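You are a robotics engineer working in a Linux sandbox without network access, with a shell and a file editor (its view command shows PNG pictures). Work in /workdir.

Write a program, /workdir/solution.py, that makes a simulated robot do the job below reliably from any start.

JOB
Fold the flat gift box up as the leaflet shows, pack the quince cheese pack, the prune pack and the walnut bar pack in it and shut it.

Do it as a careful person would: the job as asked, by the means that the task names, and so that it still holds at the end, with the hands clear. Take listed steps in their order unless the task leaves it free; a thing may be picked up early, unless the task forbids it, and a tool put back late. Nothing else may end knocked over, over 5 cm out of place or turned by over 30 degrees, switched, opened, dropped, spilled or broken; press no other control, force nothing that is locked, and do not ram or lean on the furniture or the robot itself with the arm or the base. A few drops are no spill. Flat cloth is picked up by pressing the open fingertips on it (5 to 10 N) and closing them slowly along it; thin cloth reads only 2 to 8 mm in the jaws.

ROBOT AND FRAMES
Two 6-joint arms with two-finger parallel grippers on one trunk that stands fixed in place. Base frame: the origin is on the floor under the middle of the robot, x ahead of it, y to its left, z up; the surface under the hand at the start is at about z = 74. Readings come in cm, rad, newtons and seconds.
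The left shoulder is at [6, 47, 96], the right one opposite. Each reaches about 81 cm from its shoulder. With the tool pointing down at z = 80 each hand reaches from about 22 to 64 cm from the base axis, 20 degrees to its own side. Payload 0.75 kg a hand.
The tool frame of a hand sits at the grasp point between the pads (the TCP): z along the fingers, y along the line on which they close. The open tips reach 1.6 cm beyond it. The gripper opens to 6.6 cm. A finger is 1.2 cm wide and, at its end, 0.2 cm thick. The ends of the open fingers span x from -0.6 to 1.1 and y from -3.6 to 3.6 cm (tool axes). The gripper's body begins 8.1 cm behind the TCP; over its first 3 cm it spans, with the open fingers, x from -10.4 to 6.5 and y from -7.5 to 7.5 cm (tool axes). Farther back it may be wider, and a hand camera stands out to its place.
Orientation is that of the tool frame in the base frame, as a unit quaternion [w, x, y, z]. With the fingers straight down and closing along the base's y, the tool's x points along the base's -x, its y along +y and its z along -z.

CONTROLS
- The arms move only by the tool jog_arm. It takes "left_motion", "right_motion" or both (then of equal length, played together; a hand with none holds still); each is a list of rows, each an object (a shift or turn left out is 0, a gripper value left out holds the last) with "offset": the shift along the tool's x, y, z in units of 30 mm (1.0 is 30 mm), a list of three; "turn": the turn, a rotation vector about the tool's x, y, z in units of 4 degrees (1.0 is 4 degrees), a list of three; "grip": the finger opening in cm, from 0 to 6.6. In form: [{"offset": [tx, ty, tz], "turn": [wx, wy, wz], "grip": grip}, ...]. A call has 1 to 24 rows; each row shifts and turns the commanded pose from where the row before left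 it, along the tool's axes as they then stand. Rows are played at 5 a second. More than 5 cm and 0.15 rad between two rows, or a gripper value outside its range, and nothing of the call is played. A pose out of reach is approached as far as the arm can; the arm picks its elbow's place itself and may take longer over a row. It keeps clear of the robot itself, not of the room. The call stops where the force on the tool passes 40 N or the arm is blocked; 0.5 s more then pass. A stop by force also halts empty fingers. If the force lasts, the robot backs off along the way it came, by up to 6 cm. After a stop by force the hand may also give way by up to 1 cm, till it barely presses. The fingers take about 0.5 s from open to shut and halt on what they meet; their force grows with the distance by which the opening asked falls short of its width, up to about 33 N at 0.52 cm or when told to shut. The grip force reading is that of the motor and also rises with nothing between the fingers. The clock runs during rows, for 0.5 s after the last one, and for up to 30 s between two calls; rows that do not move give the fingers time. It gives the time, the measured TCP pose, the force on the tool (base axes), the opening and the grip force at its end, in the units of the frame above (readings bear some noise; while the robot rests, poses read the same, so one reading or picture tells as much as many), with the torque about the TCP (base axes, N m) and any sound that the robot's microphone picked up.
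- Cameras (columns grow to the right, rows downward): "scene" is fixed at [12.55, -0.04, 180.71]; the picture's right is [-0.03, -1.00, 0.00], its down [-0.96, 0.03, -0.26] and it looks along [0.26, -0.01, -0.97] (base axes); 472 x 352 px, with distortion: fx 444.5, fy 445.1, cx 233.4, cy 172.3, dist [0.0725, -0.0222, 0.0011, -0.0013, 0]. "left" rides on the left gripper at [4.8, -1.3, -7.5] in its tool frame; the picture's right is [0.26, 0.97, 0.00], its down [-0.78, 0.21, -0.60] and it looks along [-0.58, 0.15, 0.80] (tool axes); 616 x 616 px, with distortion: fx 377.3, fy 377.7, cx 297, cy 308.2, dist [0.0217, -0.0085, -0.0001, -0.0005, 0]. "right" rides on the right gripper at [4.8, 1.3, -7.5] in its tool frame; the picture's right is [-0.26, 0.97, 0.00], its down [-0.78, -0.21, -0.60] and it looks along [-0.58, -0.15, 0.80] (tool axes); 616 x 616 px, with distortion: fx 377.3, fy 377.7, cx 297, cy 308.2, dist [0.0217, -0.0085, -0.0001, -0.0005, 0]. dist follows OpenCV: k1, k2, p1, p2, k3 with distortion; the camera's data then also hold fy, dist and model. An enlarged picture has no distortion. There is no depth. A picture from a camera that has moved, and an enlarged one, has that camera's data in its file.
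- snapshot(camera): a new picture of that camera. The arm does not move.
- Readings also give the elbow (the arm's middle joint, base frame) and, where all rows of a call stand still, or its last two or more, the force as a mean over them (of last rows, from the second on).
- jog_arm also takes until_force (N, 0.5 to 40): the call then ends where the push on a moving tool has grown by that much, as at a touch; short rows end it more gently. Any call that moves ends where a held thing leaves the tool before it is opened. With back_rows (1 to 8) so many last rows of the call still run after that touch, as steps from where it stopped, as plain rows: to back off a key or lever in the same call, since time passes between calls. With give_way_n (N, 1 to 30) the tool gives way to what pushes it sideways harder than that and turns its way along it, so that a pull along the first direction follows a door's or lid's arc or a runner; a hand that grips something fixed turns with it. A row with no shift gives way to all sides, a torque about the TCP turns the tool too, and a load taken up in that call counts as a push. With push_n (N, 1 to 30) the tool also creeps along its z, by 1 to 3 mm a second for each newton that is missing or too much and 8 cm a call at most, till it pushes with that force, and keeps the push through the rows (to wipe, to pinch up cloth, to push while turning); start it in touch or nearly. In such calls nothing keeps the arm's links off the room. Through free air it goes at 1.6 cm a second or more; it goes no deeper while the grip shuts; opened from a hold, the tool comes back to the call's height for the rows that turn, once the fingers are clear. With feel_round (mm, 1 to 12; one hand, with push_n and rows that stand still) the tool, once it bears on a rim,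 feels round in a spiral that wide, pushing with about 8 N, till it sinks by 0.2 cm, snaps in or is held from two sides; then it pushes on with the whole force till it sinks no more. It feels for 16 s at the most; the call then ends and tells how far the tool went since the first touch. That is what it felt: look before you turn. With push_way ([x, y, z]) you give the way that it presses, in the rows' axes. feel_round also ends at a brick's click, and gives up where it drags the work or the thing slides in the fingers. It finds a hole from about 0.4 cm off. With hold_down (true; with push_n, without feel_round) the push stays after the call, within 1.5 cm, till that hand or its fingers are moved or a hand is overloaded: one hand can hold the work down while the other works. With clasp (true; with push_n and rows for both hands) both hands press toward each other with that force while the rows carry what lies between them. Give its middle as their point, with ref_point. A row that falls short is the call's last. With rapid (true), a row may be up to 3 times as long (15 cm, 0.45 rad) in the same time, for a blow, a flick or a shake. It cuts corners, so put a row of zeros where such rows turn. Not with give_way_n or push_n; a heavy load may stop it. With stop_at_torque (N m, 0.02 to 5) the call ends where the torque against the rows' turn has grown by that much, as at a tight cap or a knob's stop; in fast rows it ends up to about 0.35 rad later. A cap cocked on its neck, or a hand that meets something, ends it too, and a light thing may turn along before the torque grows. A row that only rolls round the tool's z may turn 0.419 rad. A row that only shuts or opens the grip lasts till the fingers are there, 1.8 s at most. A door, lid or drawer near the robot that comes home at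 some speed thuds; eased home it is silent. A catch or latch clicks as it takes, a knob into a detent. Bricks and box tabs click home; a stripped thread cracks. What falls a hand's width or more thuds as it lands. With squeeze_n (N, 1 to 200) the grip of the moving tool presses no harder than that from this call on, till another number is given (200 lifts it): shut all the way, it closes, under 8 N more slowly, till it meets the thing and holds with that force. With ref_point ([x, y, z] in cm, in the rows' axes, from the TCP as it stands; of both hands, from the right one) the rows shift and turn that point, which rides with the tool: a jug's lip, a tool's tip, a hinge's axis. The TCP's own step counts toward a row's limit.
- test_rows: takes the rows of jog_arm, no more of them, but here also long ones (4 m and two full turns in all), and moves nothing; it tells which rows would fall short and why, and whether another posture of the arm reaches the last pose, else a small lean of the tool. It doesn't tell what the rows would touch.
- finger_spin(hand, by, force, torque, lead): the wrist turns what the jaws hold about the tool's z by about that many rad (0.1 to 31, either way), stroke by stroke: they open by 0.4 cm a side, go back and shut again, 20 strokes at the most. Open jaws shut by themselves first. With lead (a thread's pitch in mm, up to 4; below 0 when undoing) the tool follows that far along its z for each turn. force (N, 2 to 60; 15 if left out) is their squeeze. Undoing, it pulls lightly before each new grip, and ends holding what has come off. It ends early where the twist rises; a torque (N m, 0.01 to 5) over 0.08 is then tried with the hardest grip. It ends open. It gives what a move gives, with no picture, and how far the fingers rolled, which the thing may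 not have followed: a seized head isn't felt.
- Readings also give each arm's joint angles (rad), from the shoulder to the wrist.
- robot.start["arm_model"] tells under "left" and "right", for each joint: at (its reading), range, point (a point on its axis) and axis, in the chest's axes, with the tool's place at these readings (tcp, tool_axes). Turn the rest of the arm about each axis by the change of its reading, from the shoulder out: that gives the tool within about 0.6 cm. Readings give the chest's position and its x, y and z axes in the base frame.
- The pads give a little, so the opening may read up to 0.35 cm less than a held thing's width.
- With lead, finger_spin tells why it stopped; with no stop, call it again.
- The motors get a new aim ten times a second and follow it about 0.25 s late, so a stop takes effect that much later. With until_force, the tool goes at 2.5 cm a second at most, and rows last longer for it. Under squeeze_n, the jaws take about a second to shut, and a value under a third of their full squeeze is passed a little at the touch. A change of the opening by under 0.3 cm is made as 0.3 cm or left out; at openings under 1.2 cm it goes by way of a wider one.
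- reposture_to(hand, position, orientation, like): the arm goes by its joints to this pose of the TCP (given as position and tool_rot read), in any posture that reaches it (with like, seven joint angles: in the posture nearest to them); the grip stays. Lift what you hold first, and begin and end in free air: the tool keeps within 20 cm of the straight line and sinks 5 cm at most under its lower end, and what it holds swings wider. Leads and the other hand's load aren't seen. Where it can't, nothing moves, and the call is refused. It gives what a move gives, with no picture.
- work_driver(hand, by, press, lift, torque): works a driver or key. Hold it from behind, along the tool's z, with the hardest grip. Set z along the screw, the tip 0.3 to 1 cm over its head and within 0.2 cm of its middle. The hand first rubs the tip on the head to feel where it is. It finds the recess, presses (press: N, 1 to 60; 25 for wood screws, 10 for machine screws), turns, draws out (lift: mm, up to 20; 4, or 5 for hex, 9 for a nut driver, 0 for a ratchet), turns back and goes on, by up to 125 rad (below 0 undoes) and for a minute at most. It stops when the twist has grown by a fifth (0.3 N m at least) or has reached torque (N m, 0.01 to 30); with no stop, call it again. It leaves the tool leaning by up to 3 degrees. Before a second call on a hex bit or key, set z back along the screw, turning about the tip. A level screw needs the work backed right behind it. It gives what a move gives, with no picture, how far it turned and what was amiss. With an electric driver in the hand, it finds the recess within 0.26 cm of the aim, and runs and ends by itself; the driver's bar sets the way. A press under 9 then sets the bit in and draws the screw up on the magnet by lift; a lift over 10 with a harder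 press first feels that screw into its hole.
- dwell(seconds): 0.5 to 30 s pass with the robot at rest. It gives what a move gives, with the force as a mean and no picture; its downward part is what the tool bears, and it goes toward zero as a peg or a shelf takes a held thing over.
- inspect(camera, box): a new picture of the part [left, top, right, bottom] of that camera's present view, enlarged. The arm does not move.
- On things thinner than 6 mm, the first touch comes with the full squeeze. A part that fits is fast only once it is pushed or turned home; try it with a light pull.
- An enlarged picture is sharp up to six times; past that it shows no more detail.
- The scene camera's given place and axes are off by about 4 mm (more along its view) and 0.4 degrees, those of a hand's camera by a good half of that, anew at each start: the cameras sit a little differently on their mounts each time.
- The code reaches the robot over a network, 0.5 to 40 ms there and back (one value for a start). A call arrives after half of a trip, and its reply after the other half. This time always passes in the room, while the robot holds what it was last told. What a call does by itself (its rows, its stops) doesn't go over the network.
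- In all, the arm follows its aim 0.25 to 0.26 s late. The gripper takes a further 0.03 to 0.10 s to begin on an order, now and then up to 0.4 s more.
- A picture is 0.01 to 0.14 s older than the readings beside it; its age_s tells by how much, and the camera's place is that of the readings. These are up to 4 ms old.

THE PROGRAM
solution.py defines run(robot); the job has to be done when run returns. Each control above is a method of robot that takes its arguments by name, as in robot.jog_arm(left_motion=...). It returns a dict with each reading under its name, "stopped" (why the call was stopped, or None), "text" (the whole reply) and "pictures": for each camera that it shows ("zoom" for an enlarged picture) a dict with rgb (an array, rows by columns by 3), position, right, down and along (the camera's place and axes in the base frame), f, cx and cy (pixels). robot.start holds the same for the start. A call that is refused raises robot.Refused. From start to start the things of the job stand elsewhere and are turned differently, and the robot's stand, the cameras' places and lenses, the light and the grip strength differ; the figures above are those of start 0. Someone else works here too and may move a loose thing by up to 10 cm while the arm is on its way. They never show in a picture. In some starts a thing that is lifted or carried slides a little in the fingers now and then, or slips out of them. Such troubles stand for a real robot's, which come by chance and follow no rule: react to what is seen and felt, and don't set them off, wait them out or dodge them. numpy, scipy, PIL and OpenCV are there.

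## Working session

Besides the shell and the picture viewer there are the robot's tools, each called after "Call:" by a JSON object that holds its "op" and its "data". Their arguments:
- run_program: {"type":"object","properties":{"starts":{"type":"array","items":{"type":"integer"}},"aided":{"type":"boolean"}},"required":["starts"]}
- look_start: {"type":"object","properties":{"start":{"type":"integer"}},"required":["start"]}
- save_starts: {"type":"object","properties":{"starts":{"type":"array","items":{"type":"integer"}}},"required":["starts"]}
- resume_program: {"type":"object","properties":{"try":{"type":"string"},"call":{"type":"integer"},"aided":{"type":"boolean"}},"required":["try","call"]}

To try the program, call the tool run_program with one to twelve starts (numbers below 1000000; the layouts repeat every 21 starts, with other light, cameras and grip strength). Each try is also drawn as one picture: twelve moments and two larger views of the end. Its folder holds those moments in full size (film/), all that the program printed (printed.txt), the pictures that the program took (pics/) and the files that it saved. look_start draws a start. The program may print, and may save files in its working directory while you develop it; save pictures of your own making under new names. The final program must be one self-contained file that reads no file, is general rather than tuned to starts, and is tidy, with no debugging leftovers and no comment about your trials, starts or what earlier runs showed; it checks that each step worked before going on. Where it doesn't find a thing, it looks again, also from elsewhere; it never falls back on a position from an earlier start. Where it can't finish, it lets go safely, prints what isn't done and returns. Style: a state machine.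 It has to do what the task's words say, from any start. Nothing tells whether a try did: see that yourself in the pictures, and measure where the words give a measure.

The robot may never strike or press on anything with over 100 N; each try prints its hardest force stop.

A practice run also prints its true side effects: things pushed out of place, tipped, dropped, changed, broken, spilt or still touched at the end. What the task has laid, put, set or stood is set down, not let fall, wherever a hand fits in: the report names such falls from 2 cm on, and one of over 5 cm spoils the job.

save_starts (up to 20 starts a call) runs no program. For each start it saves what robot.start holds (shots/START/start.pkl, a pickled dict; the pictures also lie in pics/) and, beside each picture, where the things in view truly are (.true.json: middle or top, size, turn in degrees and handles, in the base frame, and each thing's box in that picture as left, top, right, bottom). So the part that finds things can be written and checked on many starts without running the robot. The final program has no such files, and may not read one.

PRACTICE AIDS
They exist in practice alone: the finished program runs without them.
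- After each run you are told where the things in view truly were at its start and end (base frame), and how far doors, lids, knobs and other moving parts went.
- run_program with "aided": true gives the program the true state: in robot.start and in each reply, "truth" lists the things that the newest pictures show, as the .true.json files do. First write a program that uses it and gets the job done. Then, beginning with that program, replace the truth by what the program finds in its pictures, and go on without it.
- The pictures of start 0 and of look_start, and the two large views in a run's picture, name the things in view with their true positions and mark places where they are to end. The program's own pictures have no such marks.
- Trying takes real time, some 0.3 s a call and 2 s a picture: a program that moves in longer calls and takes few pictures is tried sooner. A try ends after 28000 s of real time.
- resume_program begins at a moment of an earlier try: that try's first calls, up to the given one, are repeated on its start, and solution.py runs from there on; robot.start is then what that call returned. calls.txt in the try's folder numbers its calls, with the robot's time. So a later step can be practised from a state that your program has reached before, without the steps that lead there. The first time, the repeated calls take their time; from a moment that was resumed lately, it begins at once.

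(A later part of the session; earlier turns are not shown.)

```bash
cd /workdir/dev; cat job.py
```

```text
X, Y = np.array([1.0, 0, 0]), np.array([0, 1.0, 0])
FRONT_HOLDS = [(0, 3), (0, 1), (2, 3), (0, 5)]
CLEAR_Y, OPEN_TABLE = -23.0, np.array([38.0, -28.0, TABLE])


def leaning(toward, angle):
    """The direction of fingers whose hand leans toward a level direction."""
    c, s = polar(angle)
    return -c * UP - s * unit(toward)


class Job(Arms):
    def __init__(self, robot):
        super().__init__(robot)
        self.holding, self.packs, self.done, self.tries = {}, {}, set(), 0
        self.casts, self.whole = {cam: [] for cam in ('scene', *HANDS)}, None

    # ---- seeing

    def view(self, cam, region=None):
        if region is None:
            pic = self.call('snapshot', camera=cam)['pictures'][cam]
        else:
            pic = self.call('inspect', camera=cam, box=[int(v) for v in region])['pictures']['zoom']
        view = View(pic, cam) if cam == 'scene' else View(pic, cam, self.read_joints(cam), self.read(cam))
        arms = [self.balls(h)[:FINGERS] if h == cam else silhouette(h, self.posture(h), self.opening(h)) for h in HANDS]
        view.screens = np.vstack(arms) + [0, 0, 0, 0.2]
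        self.est.admit(view)
        if len(self.casts[cam]) < 3:
            self.casts[cam] += colour_casts(view, TABLE)
        view.balance(np.median(self.casts[cam] or [0.0]))
        view.screens = np.vstack([view.screens] + [pack.balls() for pack in self.packs.values()])
        return view

    def overhead(self, points):
        """An enlarged scene picture of these points."""
        whole = self.est.admit(self.whole)
        u = whole.project(np.array(points, float))
        size = np.array([whole.w, whole.h])
        half = size * np.clip(np.max((np.ptp(u, axis=0) + 24) / size), 0.17, 1) / 2
        middle = np.clip((u.min(0) + u.max(0)) / 2, half, size - half)
        return self.view('scene', np.r_[middle - half, middle + half])

    def look(self, views, **seek):
        """Updates the estimate from these views; the folds in seek are sought between two angles."""
        views = [self.view(w) if isinstance(w, str) else w for w in views]
        best = None
        for slack, reaches in ((0.08, (20, 12, 8, 5, 4, 3)), (0.7, (60, 40, 25, 15, 8, 5, 3))):
            est = copy.deepcopy(self.est)
            est.loosen(slack, 2 * slack)
            x = est.fit(views, reaches, skip=[k for name in seek for k in BELOW[name]])[0] if seek else est.x
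            for name, angle in est.scan(views, x, seek).items():
                est.expect(4, **{name: angle})
                x[est.index(name)] = angle
            est.x, est.C, share, good = est.fit(views, (8, 5, 4, 3) if seek else reaches, x)
            if best is None or good > 1.2 * best[1] + 5:
                best = share, good, est
            if share > 0.6:
                break
        share, good, est = best
        if share > 0.25:
            self.est = est
        self.seen('+'.join(w.cam[0] for w in views) + ('*' if slack > .5 else ''), share, good)
        return share

    def confirm(self, h, **seek):
        """Looks from a hand before it touches the box; a plan is void once the box has gone elsewhere."""
        before = self.est.box().p
        share = self.look([h], **seek)
        if share < 0.3:
            share = self.look([self.overhead(self.corners())])
        if share < 0.3 or np.linalg.norm(self.est.box().p - before) > 2.5:
            raise Setback('the box is not where it was')

    def angle(self, name):
        return self.est.x[self.est.index(name)]

    # ---- aims in the box's frame

    def place(self, point, z, y, grip, at=(0, 0, TIP), force=(0, 0, 0)):
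        """The aim that puts the tool's point `at` on a point of the box's frame, whose heights count from the table."""
        box = self.est.box()
        R = box.R @ tool(z, y)
        return Aim(box.p - UP * CARD / 2 + box.R @ np.array(point, float) - R @ np.array(at, float), R, grip, box.R @ np.array(force, float), at)

    def against(self, name, angles, point, z, y, grip, finger=0, depth=1.2, push=0.0, clear=0.0):
        """The aim at which a finger (0: both) touches a panel's outer face, reaching past a point of its edge."""
        Rp, tp = panel_frames(dict(self.est.box().ang, **angles))[name]
        R, at = tool(z, y), np.array([0, finger * grip / 2, TIP])
        tip = Rp @ [*point, 0] + tp + depth * R[:, 2]
        pts = (tip + (finger_edges(grip, (finger,) if finger else (1, -1)) - at) @ R.T - tp) @ Rp
        over = pts[inside(PANELS[name][3], pts[:, 0], pts[:, 1]), 2]
        tip = tip - Rp[:, 2] * ((over.max() if len(over) else 0) + CARD / 2 + clear)
        return self.place(tip + UP * CARD / 2, z, y, grip, at, Rp[:, 2] * push)

    def toward_shoulder(self, h, point):
        box = self.est.box()
        return unit(((MIRROR[h] @ SHOULDER - box.p) @ box.R - np.array([point[0], point[1], 0])) * [1, 1, 0])

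    def presses(self, h, spots, leans=(25, 35, 15, 45)):
        """Aims for pressing on the base with both fingertips, the handier ones first."""
        for lean in leans:
            for swing in (0, 30, -30, 60, -60):
                for spot in spots:
                    toward = rot(UP, swing) @ self.toward_shoulder(h, spot)
                    grip = 2.5 if abs(spot[1]) < 9 and self.angle('near_be') > 45 else 5.0
                    yield self.place([*spot, CARD + 0.6 * polar(lean)[1]], leaning(toward, lean), np.cross(toward, UP), grip)

    def rank(self, h, options, way, spots, enough, folds, moves):
        """For each move of the box: the room of the first option whose way has enough, that option, and a press for the other hand."""
        box, presses = self.est.box().bent(folds), {}
        best, picks = np.full(len(moves[0]), -9.0), [(None, None)] * len(moves[0])
        for option in options:
            room, balls = swept(h, way(*option), self.room, box, moves)
            room = np.minimum(room, enough)
            if spots is not None and (room > best).any():
                where = tuple(spots(*option))
                presses[where] = presses.get(where) or list(self.beside(OTHER[h], where, box, moves))
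                choices = ((np.minimum(own, gap(balls, filled) - 0.3), press) for own, filled, press in presses[where])
            else:
                choices = [(room, None)]
            for left, press in choices:
                both = np.minimum(room, left)
                for i in np.flatnonzero(both > best):
                    best[i], picks[i] = both[i], (option, press)
                if (best >= room).all():
                    break
            if (best >= enough).all():
                break
        return best, picks

    def choose(self, h, options, way, spots=None, enough=1.0, least=-1.0, folds=()):
        best, picks = self.rank(h, options, way, spots, enough, folds, STAY)
        return (best[0], *picks[0]) if best[0] > least else (best[0], None, None)

    def handiest(self, h, options, way):
        option = self.choose(h, options, way)[1]
        if option is None:
            raise Setback('the box is out of reach')
        return option

    def beside(self, g, spots, box, moves):
        for press in self.presses(g, spots):
            own, filled = swept(g, [press, press.moved(UP * 6)], self.room, box, moves)
            shanks = np.delete(filled[:FINGERS], [0, FINGERS // 2], 0)
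            yield np.minimum(own, box_gap(shanks, box) + 0.3), filled, press

    def corners(self):
        Rs, ts = self.est.box().frames()
        return np.array([t + R @ [*c, 0] for R, t, panel in zip(Rs, ts, PANELS.values()) for c in panel[3]])

    def standing(self, moves, footing):
        """How well the box stands after each move; at its point `footing`, a fingertip must not come down on the table's edge."""
        room = self.room.box_gap(moved_by(moves, self.corners()))
        if footing is not None:
            room = np.minimum(room, np.abs(moved_by(moves, [self.est.box().point('base', *footing)])[:, 0, 0] - self.room.near_edge) - 0.4)
        return room

    def best_place(self, wish, h, options, way, spots, footing, folds):
        """The place for the box that leaves the hands most room and is near the wish, and that room."""
        here, places = self.est.x[PLACE].copy(), np.vstack([[*wish, 0], self.room.places()])
        turns = np.array([Rz(yaw) for yaw in places[:, 2]])
        moves = turns, places * [1, 1, 0] - turns @ [*wish, 0]
        self.est.x[PLACE] = places[0]
        rooms = np.minimum(self.rank(h, options, way, spots, 1.8, folds, moves)[0], self.standing(moves, footing))
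        self.est.x[PLACE] = here
        best = 1 + np.argmax((rooms - 0.05 * np.linalg.norm((places - places[0]) * [1, 0.7, 15], axis=1))[1:])
        return places[best], rooms[best]

    def arrange(self, wish, h, options, way, spots=None, footing=None, folds=()):
        """Chooses an option and a press; where the hands have too little room, first slides the box to a better place."""
        best = None
        for attempt in range(5):
            room, option, press = self.choose(h, options, way, spots, 1.3, folds=folds)
            room = min(room, self.standing(STAY, footing)[0], self.est.box().p[1] - self.room.least_y + 2.5)
            log('   choose', h, round(room, 1), option, '' if press is None else f1(np.r_[(press.p + press.R[:, 2] * TIP - self.est.box().p) @ self.est.box().R, press.R[:, 2] @ self.est.box().R]))
            if room < 0.9 and best is None:
                best = self.best_place(wish, h, options, way, spots, footing, folds)
                log('   place', f1(best[0], 2), round(best[1], 1))
            if room >= 0.9 or room > max(-0.3, min(0.9, best[1] - 0.4) - 0.2 * attempt):
                return option, press
            if best[1] < -0.3:
                break
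            (self.carry_box if 'front' in self.done else self.drag)(*best[0])
        raise Setback('the hands have no room')

    def bear(self, h, press, force):
        """Lowers a hand onto its aim until it presses about this hard, going by how the force's reading grows."""
        self.go({h: [press.moved(UP * 1.2)]}, step=2)
        idle, sent = self.last[h + '_force'][2], (force - 5) / 2
        for _ in range(4):
            self.go({h: [press.moved(0, force=-sent * UP)]})
            lack = force + idle - self.last[h + '_force'][2]
            self.show(f'bear {force} sent {sent:.0f} idle {idle:.0f}', h)
            if lack < 2:
                break
            sent += min(lack / 2 + 1, 5)
        self.holding[h] = self.aim[h]
        if self.miss(h)[2] > 1.1:
            raise Setback('the pressing fingers did not get down')

    def hold(self, h, press, force):
        before = self.est.box().p
        self.travel(h, press.moved(UP * 6))
        self.confirm(h)
        self.bear(h, press.moved(self.est.box().p - before), force)

    def wipe(self, ways, force):
        """Leads pressing hands along their ways, pulling as hard as the friction of what they slide demands."""
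        pulls = {h: 0.7 * force * (way[-1].p - way[0].p) / max(1.5, np.linalg.norm(way[-1].p - way[0].p)) for h, way in ways.items()}
        self.play({h: [a.moved(0, force=a.force + pulls[h] * min(1, i / 4)) for i, a in enumerate(way)] for h, way in ways.items()})
        self.show('wiped', 'both')
        self.play({h: [self.aim[h].moved(-self.miss(h) * [1, 1, 0], force=self.aim[h].force)] for h in ways})
        self.aim.update({h: way[-1] for h, way in ways.items()})
        self.show('dragged', 'both')

    def let_go(self, h):
        if self.holding.pop(h, None) is None:
            return
        a = self.aim[h]
        if a.grip == 0:
            self.go({h: [a.moved(0, 4.0)] * 2 + [self.backed(a.moved(0, 4.0), 6.5)]}, step=2)
        else:
            self.go({h: [a.moved(0, force=np.maximum(a.force, 0) * UP), a.moved(UP * 6)]}, step=2)

    def withdraw(self):
        """Takes both hands out of the scene camera's view, the working one first."""
        for h in sorted(HANDS, key=lambda h: h in self.holding):
            self.let_go(h)
            if np.linalg.norm(self.aim[h].p - self.home(h).p) > 1:
                self.travel(h, self.home(h))

    def survey(self, **seek):
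        self.withdraw()
        before = copy.deepcopy(self.est)
        share = self.look([self.overhead(self.corners())], **seek)
        if share < 0.5:
            first, self.est = self.est, before
            self.find(range(-40, 41, 2))
            if self.look([self.overhead(self.corners())], **seek) < share:
                self.est = first

    def find(self, turns):
        self.whole = self.view('scene')
        place, score = find_box(self.whole, self.est.box(), turns)
        log('   find', f1(place, 2), round(float(score), 2))
        if score < 0.25:
            raise Setback('the box is not in sight')
        for i, sd in enumerate((1.5, 1.5, 0.04)):
            self.est.reset(i, place[i], sd)

    def braced(self, h, force):
        """The holding aim of the other hand, set against a push of this one."""
        a = self.holding[OTHER[h]]
        return a.moved(0, force=a.force - 0.45 * force * [1, 1, 0])

    # ---- folding

    def edge_aim(self, edge, lean, flip, tilt, angle, push=0.0, lift=0.0, out=0.0, high=0.0):
        """The outer fingertip on a flat panel's edge as it swings up, pushing toward its crease."""
        crease, outward, length, along = edge
        c, s = polar(angle)
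        radial, tangent = c * outward + s * UP, c * UP - s * outward
        z = -UP - outward * tand(tilt) - along * tand(lean)
        point = crease + (length + out) * radial + UP * (0.05 + 0.6 * polar(abs(lean))[1] * 0.5 + high)
        return self.place(point, z, flip * outward, 6.6, (0, flip * 3.3, TIP), lift * tangent - push * radial)

    def prise_way(self, edge, lean, flip, top, tilt=8):
        def aim(*args, **kw):
            return self.edge_aim(edge, lean, flip, tilt, *args, **kw)
        return [aim(0, out=0.8, high=6), aim(0, out=1.0), aim(top), aim(top - 10, out=1.5)]

    def touch_down(self, h, aim):
        """Sets a fingertip on the table outside a flat panel's edge; gives how much higher than thought the table is there."""
        self.travel(h, aim(0, out=0.9, high=6))
        self.confirm(h)
        self.go({h: [aim(0, out=0.9, high=1.5)]})
        self.est.loosen(0.1, 0.3)
        self.look([h])
        self.go({h: [aim(0, out=0.7, high=0.5), aim(0, lift=-5.5, out=0.7)]})
        self.show('down', h)
        return self.miss(h)[2]

    def prise(self, h, edge, lean, flip, top, tilt=8, lift=3.5):
        """Lifts a flat panel by the friction of a fingertip that pushes on its edge."""
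        def aim(*args, high=0.0, **kw):
            return self.edge_aim(edge, lean, flip, tilt, *args, high=high + level, **kw)
        def lead(aims):
            self.play({h: aims, g: [self.braced(h, a.force) for a in aims]})
        g, level, push = OTHER[h], 0.0, 12 + min(self.tries, 2)
        level = self.touch_down(h, aim)
        lead([aim(0, 0, -3, out=0.7), aim(0, 0, -3, out=0.2), aim(0, 3, -3), aim(0, 5, -3)])
< truncated lines 293-743 >
...locate(self, name, h='right'):
        """Finds a pack in the scene picture, with both hands out of the way, or else from a hand."""
        self.withdraw()
        self.packs.pop(name, None)
        self.whole = self.view('scene')
        pack, _ = self.sight(name, self.whole)
        if pack is not None and self.sight(name, self.overhead(pack.corners(3)), pack, 4)[1] > 0.7:
            return self.packs[name]
        for spot in ([] if pack is None else [pack.p[:2]]) + [self.est.box().p[:2], (36, -34), (50, -24), (34, -16)]:
            above = self.vantage(h, spot)
            if above is not None:
                self.travel(h, above)
                if self.sight(name, self.view(h))[1] > 0.7:
                    return self.packs[name]
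        raise Setback(f'the {name} pack is not in sight')

    def vantage(self, h, spot):
        """An aim from which the hand's camera looks down on a spot of the table."""
        outward = unit((np.r_[spot, 0] - MIRROR[h] @ SHOULDER) * [1, 1, 0])
        aims = [Aim(np.r_[spot, 94] - outward * d, tool(leaning(-outward, lean), np.cross(UP, outward)), 6.6) for d, lean in ((6, 0), (12, 15), (20, 30))]
        _, option, _ = self.choose(h, [(a,) for a in aims], lambda a: [a], least=0.5)
        return option and option[0]

    def grasp(self, pack, style, grip, lift=0.0):
        """The aim astride a pack: the hand may lean along it and roll a little about it."""
        lean, roll, flip = style
        along = Rz(pack.yaw) @ X
        R = rot(along, roll) @ tool(leaning(along, lean), flip * np.cross(UP, along))
        middle = pack.p + UP * (pack.size[2] - 0.9 + 0.4 * abs(polar(lean)[1]) + 2.4 * abs(polar(roll)[1]) + lift)
        return Aim(middle - R[:, 2] * 0.8, R, grip)

    def transfer(self, pack, goal, style, turns):
        """The aims that carry a pack to its goal, no higher than other packs and the box demand."""
        box, aims, (lean, roll, flip) = self.est.box(), [], style
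        turn = (goal.yaw - pack.yaw + math.pi / 2) % math.pi - math.pi / 2 + turns * math.pi
        for t in np.linspace(0, 1, 2 + int(max(np.linalg.norm(goal.p - pack.p) / 2, abs(turn) / 0.13))):
            there = Pack(pack.name, *(pack.p + t * (goal.p - pack.p))[:2], pack.yaw + t * turn, TABLE, pack.size)
            free = np.linalg.norm(np.maximum(np.abs((there.p - box.p) @ box.R)[:2] - 9.3, 0)) - 5
            lift = np.clip(9.5 - free, 3.6, 7.6) if self.angle('far') > 45 else 3.6
            aims.append(self.grasp(there, (lean, roll * (1 - t), flip), 0.0, lift))
        return aims, Pack(pack.name, *goal.p[:2], pack.yaw + turn, goal.p[2], pack.size)

    def astride(self, pack, style, lift=0.0):
        return self.grasp(pack, style, min(6.6, pack.size[1] + (2.0 if pack.p[2] == TABLE else 1.3)), lift)

    def approach(self, name, style, wary, h='right'):
        """Brings the open hand down over a pack; False if the pack is seen to lie elsewhere by now."""
        known = self.packs[name]
        hover = self.astride(known, style, 9)
        self.travel(h, hover.moved(hover.R[:, 0] * 2))
        pack, share = self.sight(name, self.view(h), known)
        if share <= 0.7:
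            self.locate(name)
        if share <= 0.7 or np.linalg.norm(pack.p - known.p) > 2.5:
            return False
        pack.yaw = known.yaw + (pack.yaw - known.yaw + math.pi / 2) % math.pi - math.pi / 2
        self.go({h: [self.astride(pack, style, 3)]})
        self.settle(h, 0.25)
        close, _ = self.sight(name, self.view(h), pack)
        self.packs[name] = pack
        if wary and (close is None or np.linalg.norm(close.p - pack.p) > 1.0):
            self.go({h: [self.astride(pack, style, 9)]})
            self.locate(name)
            return False
        return True

    def pick(self, name, style, h='right'):
        pack = self.packs[name]
        self.go({h: [self.astride(pack, style)]}, step=1.5)
        self.play({h: [self.grasp(pack, style, 0.0)] * 6}, squeeze_n=15)
        self.show('grasp', h)
        if abs(self.opening(h) - pack.size[1] + 0.1) > 0.45 + abs(style[1]) / 50:
            raise Setback(f'the {name} pack is not between the fingers')
        self.carrying = True
        return self.packs.pop(name)

    def handling(self, pack, goal, h='right'):
        """The style of grasp, and the half turns, with which a pack can be carried to a goal; None if there is none."""
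        def way(style, turns):
            aims, end = self.transfer(pack, goal, style, turns)
            ends = [aims[-1], self.grasp(end, (style[0], 0, style[2]), 6.0)]
            return [self.grasp(pack, style, 6.6, 9), self.grasp(pack, style, 6.6)] + aims[::3] + ends
        styles = sorted(itertools.product(range(-36, 37, 12), range(-16, 17, 8), (1, -1)), key=lambda s: abs(s[0]) + 2.6 * abs(s[1]))
        room, option, _ = self.choose(h, list(itertools.product(styles, (0, 1, -1))), way, enough=1.2, least=-0.3)
        log('   pack', pack.name, room, option)
        return option

    def rake(self, name):
        """Slides a pack that no grasp reaches toward the open table, under pressing fingertips."""
        pack, box = self.packs[name], self.est.box()
        others = [other for other in self.packs.values() if other is not pack]
        def free(shift):
            there = Pack(name, *(pack.p + shift)[:2], pack.yaw, TABLE, pack.size)
            return (self.room.on_table(there.p[None] - 2 * X) and box_gap(there.balls(), box) > min(0.3, box_gap(pack.balls(), box) - 0.2)
                    and not any(other.covers(there.corners(), 0.3).any() for other in others))
        def press(lean, heading, flip):
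            toward = np.array([*polar(heading), 0])
            R = tool(leaning(toward, lean), flip * np.cross(toward, UP))
            return Aim(pack.p + UP * (pack.size[2] + 0.6 * polar(lean)[1]) - R[:, 2] * TIP, R, 2.0)
        shifts = sorted((d * np.array([*polar(a), 0]) for a in range(0, 360, 30) for d in (5, 9)), key=lambda s: np.linalg.norm(pack.p + s - OPEN_TABLE))
        for shift, h in itertools.product([s for s in shifts if free(s) and free(s / 2)][:6], ('right', 'left')):
            options = list(itertools.product((15, 30, 45), range(0, 360, 30), (1, -1)))
            _, option, _ = self.choose(h, options, lambda *o: [press(*o).moved(UP * 6), press(*o), press(*o).moved(shift)], least=0.3)
            if option is not None:
                log('   rake', h, f1(shift), option)
                self.travel(h, press(*option).moved(UP * 6))
                self.bear(h, press(*option), 5)
                self.wipe({h: [self.aim[h].moved(shift * t, force=self.aim[h].force) for t in np.linspace(0, 1, 13)]}, 5)
                return
        raise Setback(f'the {name} pack is out of reach')

    def move_pack(self, name, goal_of, h='right'):
        for attempt in range(6):
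            option = self.handling(self.packs[name], goal_of())
            if option is None:
                self.rake(name)
                self.locate(name)
            elif self.approach(name, option[0], wary=attempt < 3):
                break
        else:
            raise Setback(f'the {name} pack is out of reach')
        aims, goal = self.transfer(self.pick(name, option[0]), goal_of(), *option)
        style = option[0][0], 0, option[0][2]
        self.go({h: aims}, turn=8)
        if goal.p[2] > TABLE:
            self.packs[name] = Pack(name, *goal.p[:2], goal.yaw, TABLE + 7.6)
            self.look([h])
            aims, goal = self.transfer(goal, goal_of(), style, 0)
        self.go({h: [aims[-1], self.grasp(goal, style, 0.0, 3)]})
        self.settle(h, 0.25)
        self.go({h: [self.grasp(goal, style, 0.0, 0.5), self.grasp(goal, style, 0.0).moved(0, force=-2 * UP)]}, step=1)
        self.show('down', h)
        self.carrying, self.packs[name] = False, goal
        loose = self.grasp(goal, style, goal.size[1] + 0.9)
        self.play({h: [loose] * 3}, squeeze_n=200)
        self.go({h: [loose.moved(UP * 5), self.grasp(goal, style, 6.6, 9)]})
        del self.packs[name]
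        if self.sight(name, self.view(h), goal)[1] <= 0.7:
            self.locate(name)

    def berth(self, name):
        x, y, turn = {'quince': (3.3, 3.5, 90), 'prune': (-3.4, 2.9, 90), 'walnut': (2.8, -4.0, 0)}[name]
        box = self.est.box()
        return Pack(name, *(box.p + box.R @ [x, y, 0])[:2], box.yaw + math.radians(turn), TABLE + CARD)

    def parking(self, name):
        """The nearest free place for a pack that is clear of where the box is folded."""
        pack = self.packs[name]
        others = [other for other in self.packs.values() if other is not pack]
        spots = [Pack(name, x, y, yaw, TABLE, pack.size) for x in range(29, 55) for y in range(-46, -26) for yaw in (pack.yaw, 0.0, math.pi / 2)]
        spots.sort(key=lambda spot: np.linalg.norm(spot.p - pack.p) + 2 * (spot.yaw != pack.yaw))
        for gap_to_others, spot in itertools.product((1.5, 0.3), spots):
            if (spot.corners()[:, 1].max() < CLEAR_Y - 1.5 and self.room.on_table(spot.corners(1)) and self.room.leaflet_gap(spot.balls()) > 6
                    and not any(spot.crowds(other, gap_to_others) for other in others)):
                return spot
        raise Setback('there is no free place on the table')

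    def packed(self, name):
        """Whether a pack lies flat inside the box's walls."""
        pack, box = self.packs[name], self.est.box()
        return pack.size[2] < 3 and (np.abs((pack.corners() - box.p) @ box.R)[:, :2] < [8.1, 8.6]).all()

    # ---- shutting

    def tuck(self, flip, lid, flap, force=0.0):
        """One fingertip on the flap and the other on the lid, astride the crease between them."""
        frames = panel_frames({'back': 89, 'lid': lid, 'flap': flap})
        (Rl, _), (Rf, tf) = frames['lid'], frames['flap']
        z, y = np.array([0, polar(55)[0], -polar(55)[1]]), np.array([0, polar(55)[1], polar(55)[0]])
        reach = (3.0 * y @ -Rl[:, 2] + CARD / 2 * (Rf[:, 2] @ Rl[:, 2] - 1)) / (Rf[:, 1] @ Rl[:, 2])
        point = Rf @ [0, 31.3 + reach, -CARD / 2] + tf + 3.0 * y + UP * CARD / 2
        a = self.place(point, z, flip * y, 3.0, (0, flip * 1.5, TIP), force * z)
        a.folds = {'back': 89, 'lid': lid, 'flap': flap}
        return a

    def lid_press(self, flip, lid, pitch, grip, force=0.0):
        """The rear fingertip on the lid, near its front edge."""
        Rl, tl = panel_frames({'back': 89, 'lid': lid})['lid']
        z, y = np.array([0, polar(pitch)[0], -polar(pitch)[1]]), np.array([0, polar(pitch)[1], polar(pitch)[0]])
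        return self.place(Rl @ [0, 28.9, -CARD / 2] + tl + UP * CARD / 2, z, flip * y, grip, (0, flip * grip / 2, TIP), -force * UP)

    def block(self, flip, push=0.0, clear=0.0):
        """Both fingertips behind the back wall."""
        return self.against('back', {'back': 90}, (0, 13.0), leaning(Y, 30), flip * X, 6.6, 0, 0.0, push, clear)

    def lower_lid(self):
        def aim(flip, back, lid, **kw):
            a = self.against('lid', {'back': back, 'lid': lid}, (0, np.interp(lid, [38, 68], [27, 23.5])), leaning(Y, np.interp(back + lid, [50, 158], [50, 25])), flip * X, 4.0, 0, 0.0, **kw)
            a.folds = {'back': back, 'lid': lid}
            return a
        def rest():
            return self.angle('back'), self.angle('lid')
        (flip,), _ = self.arrange((37, -3), 'left', [(1,), (-1,)], lambda f: [aim(f, *rest(), clear=5), aim(f, *rest()), aim(f, 90, 38), aim(f, 90, 68)])
        self.travel('left', aim(flip, *rest(), clear=5))
        self.confirm('left')
        self.settle('left', 0.3)
        self.go({'left': [aim(flip, *np.array(rest()) * (1 - t) + t * np.array([90, 30]), push=0.5) for t in np.linspace(0, 1, 14)]}, turn=7)
        self.show('upright', 'left')
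        self.go({'left': [aim(flip, 90, a, push=1.0) for a in np.linspace(30, 68, 16)]})
        self.settle('left', 0.3)
        self.show('lower', 'left')
        self.est.loosen(0.5, 1.5)
        self.est.expect(3, back=88, lid=68)

    def tuck_flap(self):
        flip, = self.handiest('right', [(1,), (-1,)], lambda f: [self.tuck(f, 68, 66), self.tuck(f, 84, 95), self.lid_press(f, 91, 85, 5.0)])
        self.travel('right', self.backed(self.tuck(flip, self.angle('lid'), self.angle('flap')), 6))
        self.look(['right'])
        lid, flap = self.angle('lid'), self.angle('flap')
        self.go({'right': [self.backed(self.tuck(flip, lid, flap), 0.3)]}, step=1.5)
        self.settle('right')
        self.show('astride', 'both')
        side = 1 if self.aim['left'].R[:, 1] @ self.est.box().R[:, 0] > 0 else -1
        self.go({'left': [self.aim['left'].moved(UP * 2), self.block(side, clear=2).moved(UP * 5), self.block(side, clear=1.2)]})
        self.settle('left')
        self.go({'left': [self.block(side, clear=-0.3)]})
        self.show('behind', 'both')
        steps = np.linspace(0, 1, 10)
        for deeper in (0, 0.5, 1.0):
            def tuck(*args):
                a = self.tuck(flip, *args)
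                return a.moved(self.est.box().R @ Y * deeper, force=a.force)
            self.go({'right': [tuck(lid + (71 - lid) * t, flap + (104 - flap) * t, 2 * t) for t in steps]})
            self.settle('right')
            self.show('tucked', 'both')
            self.go({'right': [tuck(71 + 8 * t, 104 - 2 * t, 2) for t in steps[::2]] + [tuck(79 + 5 * t, 102 - 8 * t, 2) for t in steps[::2]]})
            self.show('lowered', 'both')
            if self.miss('right')[2] < 1.0:
                break
            lid, flap = 73, 94
        self.play({'right': [self.lid_press(flip, 84 + 2 * t, 55 + 30 * t, 3.0 + 0.4 * round(5 * t), 2) for t in steps]})
        self.show('pivoted', 'both')
        self.go({'right': [self.lid_press(flip, 91, 85, 5.0, 6)]}, step=0.5)
        self.show('pressed', 'both')
        self.dwell(10)
        self.go({'right': [self.lid_press(flip, 90, 85, 5.0), self.lid_press(flip, 90, 85, 5.0).moved(UP * 6)],
                 'left': [self.block(side, clear=1.5), self.block(side, clear=2.0).moved(UP * 6)]})
        self.show('off', 'both')
        self.est.loosen(0.3, 1)
        self.est.expect(2, back=88, lid=91, flap=88, far_wing=92, near_wing=92, far=89, near=89, far_be=89, near_be=89)
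        self.survey()

    def flush(self, h='right'):
        """Whether the box keeps within the outline of a shut one, seen from above and from its side."""
        views = [self.overhead(Pack('box', *self.est.x[PLACE], TABLE, SHUT_SIZE).corners(5))]
        aims = [self.place([-d, -4, 16], -UP, Y, 6.6) for d in (11, 8, 5)]
        _, option, _ = self.choose(h, [(a,) for a in aims], lambda a: [a], least=0.5)
        if option is not None:
            self.travel(h, *option)
            views.append(self.view(h))
            self.withdraw()
        self.look(views)
        strays = [stray_card(self.est.admit(view), self.est.box(), self.room.open_top()) for view in views]
        log('   stray', strays)
        return max(strays) < 10
```

```bash
cd /workdir/dev; sed -n 283,540p job.py
```

```text
    def prise(self, h, edge, lean, flip, top, tilt=8, lift=3.5):
        """Lifts a flat panel by the friction of a fingertip that pushes on its edge."""
        def aim(*args, high=0.0, **kw):
            return self.edge_aim(edge, lean, flip, tilt, *args, high=high + level, **kw)
        def lead(aims):
            self.play({h: aims, g: [self.braced(h, a.force) for a in aims]})
        g, level, push = OTHER[h], 0.0, 12 + min(self.tries, 2)
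        level = self.touch_down(h, aim)
        lead([aim(0, 0, -3, out=0.7), aim(0, 0, -3, out=0.2), aim(0, 3, -3), aim(0, 5, -3)])
        lead([aim(0, 8, -3), aim(0, push, -2)])
        self.show('in', 'both')
        lead([aim(a, np.interp(a, [20, 45], [push, 8]), lift * min(1, a / 22)) for a in top * np.linspace(0, 1, 24) ** 1.5])
        self.show('up', h)
        lag = -self.miss(h) @ self.est.box().R @ (polar(top)[0] * UP - polar(top)[1] * edge[1])
        if lag > 0.9:
            lead(self.between(self.aim[h], [aim(top, 8, lift + min(4, 2.5 * lag))], step=0.5) * 2)
            self.show('more', h)
        self.holding[g] = self.holding[g].moved(0, force=0.6 * self.holding[g].force)
        self.go({h: [aim(top, out=0.3), aim(top - 10, out=1.5)], g: [self.holding[g]]})
        self.est.loosen(0.4, 1.5)

    def side_push(self, name, place, lean, flip, angle, **kw):
        """The outer finger on a side or a wing, to push it over inward."""
        s, crease, edge = -PANELS[name][2][1], PANELS[name][1][0], max(PANELS[name][3], key=lambda c: abs(c[0]))[0]
        depth = min(1.2 + max(0, angle - 90) / 65, abs(edge - crease) * polar(min(angle, 90))[1] - 0.3)
        z = -UP - s * X * tand(10) - Y * tand(lean)
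        return self.against(name, {name: angle, 'back': 0, 'lid': 0}, (edge, place), z, flip * s * X, np.interp(angle, [25, 70], [6.6, 3.6]), flip,
                            max(depth, 0.3), **kw)

    def lay_over(self, h, name, option, start, top, force, tolerance):
        """Pushes a side or a wing far over and holds it there, so that it springs back no farther than upright."""
        def push(angle, **kw):
            return self.side_push(name, *option, angle, **kw)
        outward = self.est.box().R @ X * -PANELS[name][2][1]
        self.go({h: [push(start).moved(outward * 1.3 + UP * 3), push(start).moved(outward * 1.0)]})
        self.settle(h, 0.25)
        self.show('beside', h)
        self.go({h: [push(start)] + [push(b, push=min(2.5, (b - start) / 10)) for b in np.linspace(start, 134, 20)]})
        for _ in range(4):
            self.go({h: [push(top, push=force)]}, step=0.5)
            self.show('over', h)
            short = self.miss(h)[2]
            if short < tolerance or force > 16:
                break
            force += min(4, 1 + 5 * (short - tolerance))
        self.dwell(10)
        self.show('held', h)
        self.go({h: [push(b) for b in np.linspace(top, 80, 10)] + [push(80).moved(UP * 5)]})
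        self.est.loosen(0.3, 1)
        self.est.expect(8, **{name: 0.59 * top})

    def fold_side(self, name, h='left'):
        s, prised, start, top = 1 if name == 'far' else -1, 60, 17, 153
        def edge(place):
            return np.array([s * 8.65, place, 0]), s * X, 5.07, Y
        def way(place, lean, flip):
            pushes = [self.side_push(name, place, lean, flip, a) for a in (start, 90, top)]
            return self.prise_way(edge(place), lean, flip, prised) + [pushes[0].moved(self.est.box().R @ X * s)] + pushes[1:]
        options = [(place, lean, flip) for lean in (4, 10, 0, -6) for place in (0, 3, -3, 6, -6) for flip in (-s, s)]
        option, press = self.arrange((35 if s > 0 else 40, 4), h, options, way, lambda place, *_: [(-s * d, place + e) for e in (0, -2) for d in (2, 4)], (s * 14.4, 0))
        self.hold(OTHER[h], press, 22 if self.angle(name) < 30 else 13)
        if self.angle(name) < 30:
            self.prise(h, edge(option[0]), *option[1:], prised)
            self.est.expect(8, **{name: 25})
            self.look([h])
        else:
            self.travel(h, self.side_push(name, *option, start).moved(self.est.box().R @ X * s * 1.3 + UP * 8))
            self.confirm(h)
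        self.lay_over(h, name, option, start, top, 11.0 if s > 0 else 7.5, 0.5)
        self.est.expect(8, **{name + '_fe': -12, name + '_be': -12})
        self.survey(**{name: (0, 105)})

    def pinch(self, name, angles, point, inward, flip, grip):
        """The aim whose fingertips lie on both faces of a panel at this point of the blank, pointing along `inward`."""
        Rp, tp = panel_frames(dict(self.est.box().ang, **angles))[name]
        aim = self.place(Rp @ [*point, 0][:3] + tp + UP * CARD / 2, Rp @ [*inward, 0], flip * Rp[:, 2], grip)
        aim.folds = angles
        return aim

    @staticmethod
    def backed(a, distance):
        return a.moved(-a.R[:, 2] * distance)

    def shut(self, h, a):
        self.play({h: [a.moved(0, 0.0)] * 3})
        if not 0.03 < self.opening(h) < 0.6:
            raise Setback('the card is not between the fingers')

    def fold_ear(self, name):
        """Turns an ear far in by a pinch, so that it springs back to a right angle; a back ear must end clear of the back wall."""
        side, h, top = PANELS[name][0], *(('right', 150) if name.endswith('fe') else ('left', 157))
        s, e, a = (1 if side == 'far' else -1), SIDE[h], self.angle(name)
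        def aim(flip, angle, grip=0.0, lean=90):
            return self.pinch(name, {name: angle, side: lean}, (s * 11.7, e * 13.1), (-s, 0), flip, grip)
        def astride(flip):
            upright, leant = aim(flip, a, 4.0), aim(flip, a, 4.0, self.angle(side))
            return upright.moved(leant.p - upright.p)
        def way(flip):
            return [astride(flip)] + [aim(flip, b) for b in np.linspace(a, top, 6)]
        def spots(_):
            return [(0, 19), (0, 23), (-3, 19)] if h == 'right' else [(0, -14), (0, -17), (-3, -14)]
        (flip,), press = self.arrange((34 if s > 0 else 38, 4), h, [(1,), (-1,)], way, None if 'front' in self.done else spots)
        if press is None:
            self.clamp(lambda grasp: [grasp])
        else:
            self.hold(OTHER[h], press, 9)
        self.travel(h, self.backed(astride(flip), 4))
        self.confirm(h, **{name: (a - 36, a + 36)} if self.tries else {})
        a, rest = self.angle(name), 0.595 * top
        self.go({h: [self.backed(astride(flip), 4), astride(flip)]}, step=1.5)
        self.settle(h, 0.3)
        self.shut(h, self.aim[h])
        self.show('shut', h)
        self.go({h: [aim(flip, b) for b in np.linspace(a, top, 22)]}, turn=7)
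        self.show('ear', h)
        if np.linalg.norm(self.miss(h)) > 1.5:
            raise Setback('the ear has not turned in')
        self.dwell(9)
        self.go({h: [aim(flip, b) for b in np.linspace(top, rest + 2, 9)]}, turn=7)
        loose = aim(flip, rest, 2.0)
        self.go({h: [loose, loose, self.backed(loose, 4)]})
        self.est.loosen(0.5, 1.5)
        self.est.expect(3, **{side: 88, name: rest - 1})
        self.survey()

    def top_pinch(self, flip, front, top, grip=0.0):
        return self.pinch('top', {'front': front, 'top': top}, (0, -14.36), (0, 1), flip, grip)

    def raise_front(self, h='right'):
        edge = np.array([0, -14.93, 0]), -Y, 4.79, X
        def held(flip, front, grip=0.0):
            return self.pinch('inner', {'front': front, 'top': 0, 'inner': np.interp(front, [0, 70, 92], [55, 5, -18])}, (0, -17.9), (0, 1), flip, grip)
        def way(flip):
            later = [self.backed(self.top_pinch(-flip, 47, 12, 3.5), 7), self.top_pinch(-flip, 20, 100)]
            return self.prise_way(edge, 0, flip, 64, 25) + [held(-flip, a) for a in (0, 45, 92)] + later
        (flip,), press = self.arrange((35, 4), h, [(1,), (-1,)], way, lambda _: FRONT_HOLDS)
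        self.hold(OTHER[h], press, 21)
        self.est.expect(3, front=0, top=0, inner=0)
        self.prise(h, edge, 0, flip, 64, 25)
        self.est.expect(6, inner=24)
        self.look([h])
        shut, frame = held(-flip, 0), self.est.box().R
        under = shut.moved(-shut.R[:, 1] * flip * 1.35, 3.0)
        def low(y, z, force=0.0):
            return self.place([0, y, z], shut.R[:, 2] @ frame, shut.R[:, 1] @ frame, 3.0, (0, flip * 1.5, TIP), -force * UP)
        self.go({h: [low(-21.2, 2.0), low(-20.8, 0.3, 1), low(-19.0, 0.4), under]}, step=1)
        self.show('under', h)
        self.play({h: [shut.moved(-shut.R[:, 1] * flip * (g / 2 - 0.15), g) for g in (2.2, 1.3)]})
        self.shut(h, shut)
        self.show('shut', h)
        self.go({h: [held(-flip, a) for a in np.linspace(0, 92, 20)]})
        self.show('front up', h)
        self.dwell(5)
        self.go({h: [held(-flip, a) for a in np.linspace(92, 60, 5)] + [held(-flip, 60, 3.0)] * 2 + [self.backed(held(-flip, 60, 3.0), 4)]})
        self.est.loosen(0.3, 1)
        self.est.expect(3, front=46, top=3, inner=10)
        self.survey(front=(0, 90))

    def crease_top(self, h='right'):
        """Bends the crease at the front wall's top, with the pads over the narrow strip beyond it."""
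        held = self.top_pinch
        def astride(flip):
            return held(flip, self.angle('front'), self.angle('top') + self.angle('inner') / 2, 3.5)
        def way(flip):
            return [self.backed(astride(flip), 7), astride(flip), held(flip, 35, 50), held(flip, 20, 100)]
        (flip,), press = self.arrange((35, 4), h, [(1,), (-1,)], way, lambda _: FRONT_HOLDS)
        self.hold(OTHER[h], press, 12)
        self.travel(h, self.backed(astride(flip), 7))
        self.confirm(h)
        self.go({h: [self.backed(astride(flip), 3)]})
        self.look([h])
        self.go({h: [astride(flip)]}, step=1)
        self.settle(h)
        a = self.angle('front')
        self.shut(h, astride(flip))
        self.show('shut', h)
        self.go({h: [held(flip, np.interp(b, [0, 100], [a, 20]), b) for b in np.linspace(10, 50, 8)]})
        self.show('top', h)
        self.go({h: [held(flip, np.interp(b, [0, 100], [a, 20]), b) for b in np.linspace(50, 100, 8)]})
        self.show('top', h)
        self.dwell(5)
        loose = held(flip, 40, 65, 3.5)
        self.go({h: [held(flip, 40, 65), loose, loose, self.backed(loose, 7)]})
        self.est.loosen(0.3, 1)
        self.est.expect(5, front=38, top=48, inner=13)
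        self.look([h])

    def roll_front(self, h='right'):
        """Rolls the inner wall over with one finger while the other keeps the front wall upright, then squeezes the two and draws it down."""
        front, top, inner = (self.angle(name) for name in ('front', 'top', 'inner'))
        def on(flip, angles, tilt, push=0.0, clear=0.0):
            Rp, tp = panel_frames(dict(zip(('front', 'top', 'inner'), angles)))['inner']
            point = Rp @ [0, -18.4, -0.3 - clear] + tp + UP * CARD / 2
            grip = (point[1] + 9.5) / polar(tilt)[0] if angles[0] == 90 else 6.0
            return self.place(point, -UP + Y * tand(tilt), flip * Y, grip, (0, flip * grip / 2, TIP), push * Rp[:, 2])
        def behind(flip, front, tilt, clear=0.0):
            Rp, tp = panel_frames({'front': front})['front']
            return self.place(Rp @ [0, -13.0, -0.2 - clear] + tp, -UP + Y * tand(tilt), flip * Y, 6.2, (0, -flip * 3.1, TIP), 3 * (not clear) * Rp[:, 2])
        def squeeze(flip, grip, height=0.6, out=0.0):
            return self.place([0, grip / 2 - 9.31 - out, height], -UP, flip * Y, grip)
        def rising(flip):
            if top + inner > 90:
                return [behind(flip, front, 55, 1.5), behind(flip, front, 55), behind(flip, (front + 90) / 2, 42), behind(flip, 90, 28)]
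            return [on(flip, (front, top, inner), 35, clear=2.2), on(flip, (front, top, inner), 35),
                    on(flip, (72, top + 5, inner + 4), 35, 1), on(flip, (90, top + 8, inner + 6), 35, 1.5)]
        def rolling(flip):
            return [on(flip, (90, 78, max(35, inner + 6)), 25 if inner < 40 else 10, 3), on(flip, (90, 88, max(55, inner + 10)), 3, 3)]
        (flip,), press = self.arrange((35, 4), h, [(1,), (-1,)], lambda f: rising(f) * (front < 78) + rolling(f) + [squeeze(f, 1.0)], lambda _: FRONT_HOLDS)
        if OTHER[h] not in self.holding:
            self.hold(OTHER[h], press, 12)
        if front < 78:
            self.travel(h, self.backed(rising(flip)[0], 3))
            if self.tries:
                self.confirm(h)
            self.go({h: rising(flip)[:1]})
            self.settle(h, 0.3)
            self.go({h: rising(flip)[1:]}, step=0.6, turn=3)
            self.show('upright', h)
            self.go({h: rolling(flip)}, step=0.6, turn=3)
            self.show('bend', h)
            if self.miss(h)[2] > 2:
                raise Setback('the inner wall has caught on the ears')
        else:
            self.travel(h, squeeze(flip, 4.4, 8, 1.0))
            self.confirm(h)
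            self.go({h: [squeeze(flip, 4.4, 1.5, 1.0)]}, step=1)
        self.go({h: [squeeze(flip, 3.4)]}, step=0.6)
        self.show('low', h)
        self.play({h: [squeeze(flip, g, z) for g, z in ((2.8, 0.7), (2.2, 1.0), (1.7, 1.5), (1.3, 2.0)) for _ in range(2)]})
        self.est.expect(4, front=52, top=52, inner=60)
        for gently in (8, 11, 14, 9):
            self.play({h: [squeeze(flip, 1.0, 2.3).moved(0, 0.0)] * 4}, squeeze_n=200)
            self.show(f'squeeze {self.fine()}', h)
            if not 0.5 < self.opening(h) < 1.9:
                raise Setback('the inner wall has not rolled in')
            down = [(2.3, 0)] * 3 + [(2.0, 0.5), (1.7, 1), (1.4, 1.2), (1.1, 1.2), (0.9, 1.2), (0.9, 1.2)]
            self.play({h: [squeeze(flip, 1.0, z).moved(0, 0.0, -f * min(gently, 10) * UP) for z, f in down]}, squeeze_n=gently)
            self.show(f'pushed {gently} {self.fine()} {self.last[h + "_grasp_force"]}', h)
            if self.clicks:
                break
            if self.opening(h) > 1.0:
                self.play({h: [squeeze(flip, 1.0, z).moved(0, 0.0) for z in (0.9, 0.9, 0.9, 1.3, 1.3)]}, squeeze_n=200)
                self.show(f'low squeeze {self.fine()}', h)
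            self.play({h: [squeeze(flip, 1.0, z).moved(0, 1.5) for z in (0.9, 0.9, 1.6, 2.3)]})
        self.go({h: [squeeze(flip, 1.0, 0.9).moved(0, 3.0)] * 2 + [squeeze(flip, 1.0, 7.5).moved(0, 3.0)]}, squeeze_n=200)
        self.show(f'rolled {self.fine()}', h)
        self.est.loosen(0.3, 1)

    def seat_tabs(self, h='right'):
        """Presses on the double wall's top, over both tabs."""
        def aim(flip, lean, height, force=0.0):
            return self.place([0, -8.45, height], leaning(-Y, lean), flip * X, 6.6, force=-force * UP)
        flip, lean = self.handiest(h, [(f, a) for a in (0, 5) for f in (1, -1)], lambda f, a: [aim(f, a, 5.4)])
        self.travel(h, aim(flip, lean, 8.5))
        self.look([h])
        self.go({h: [aim(flip, lean, 6.2)]})
        self.settle(h)
```

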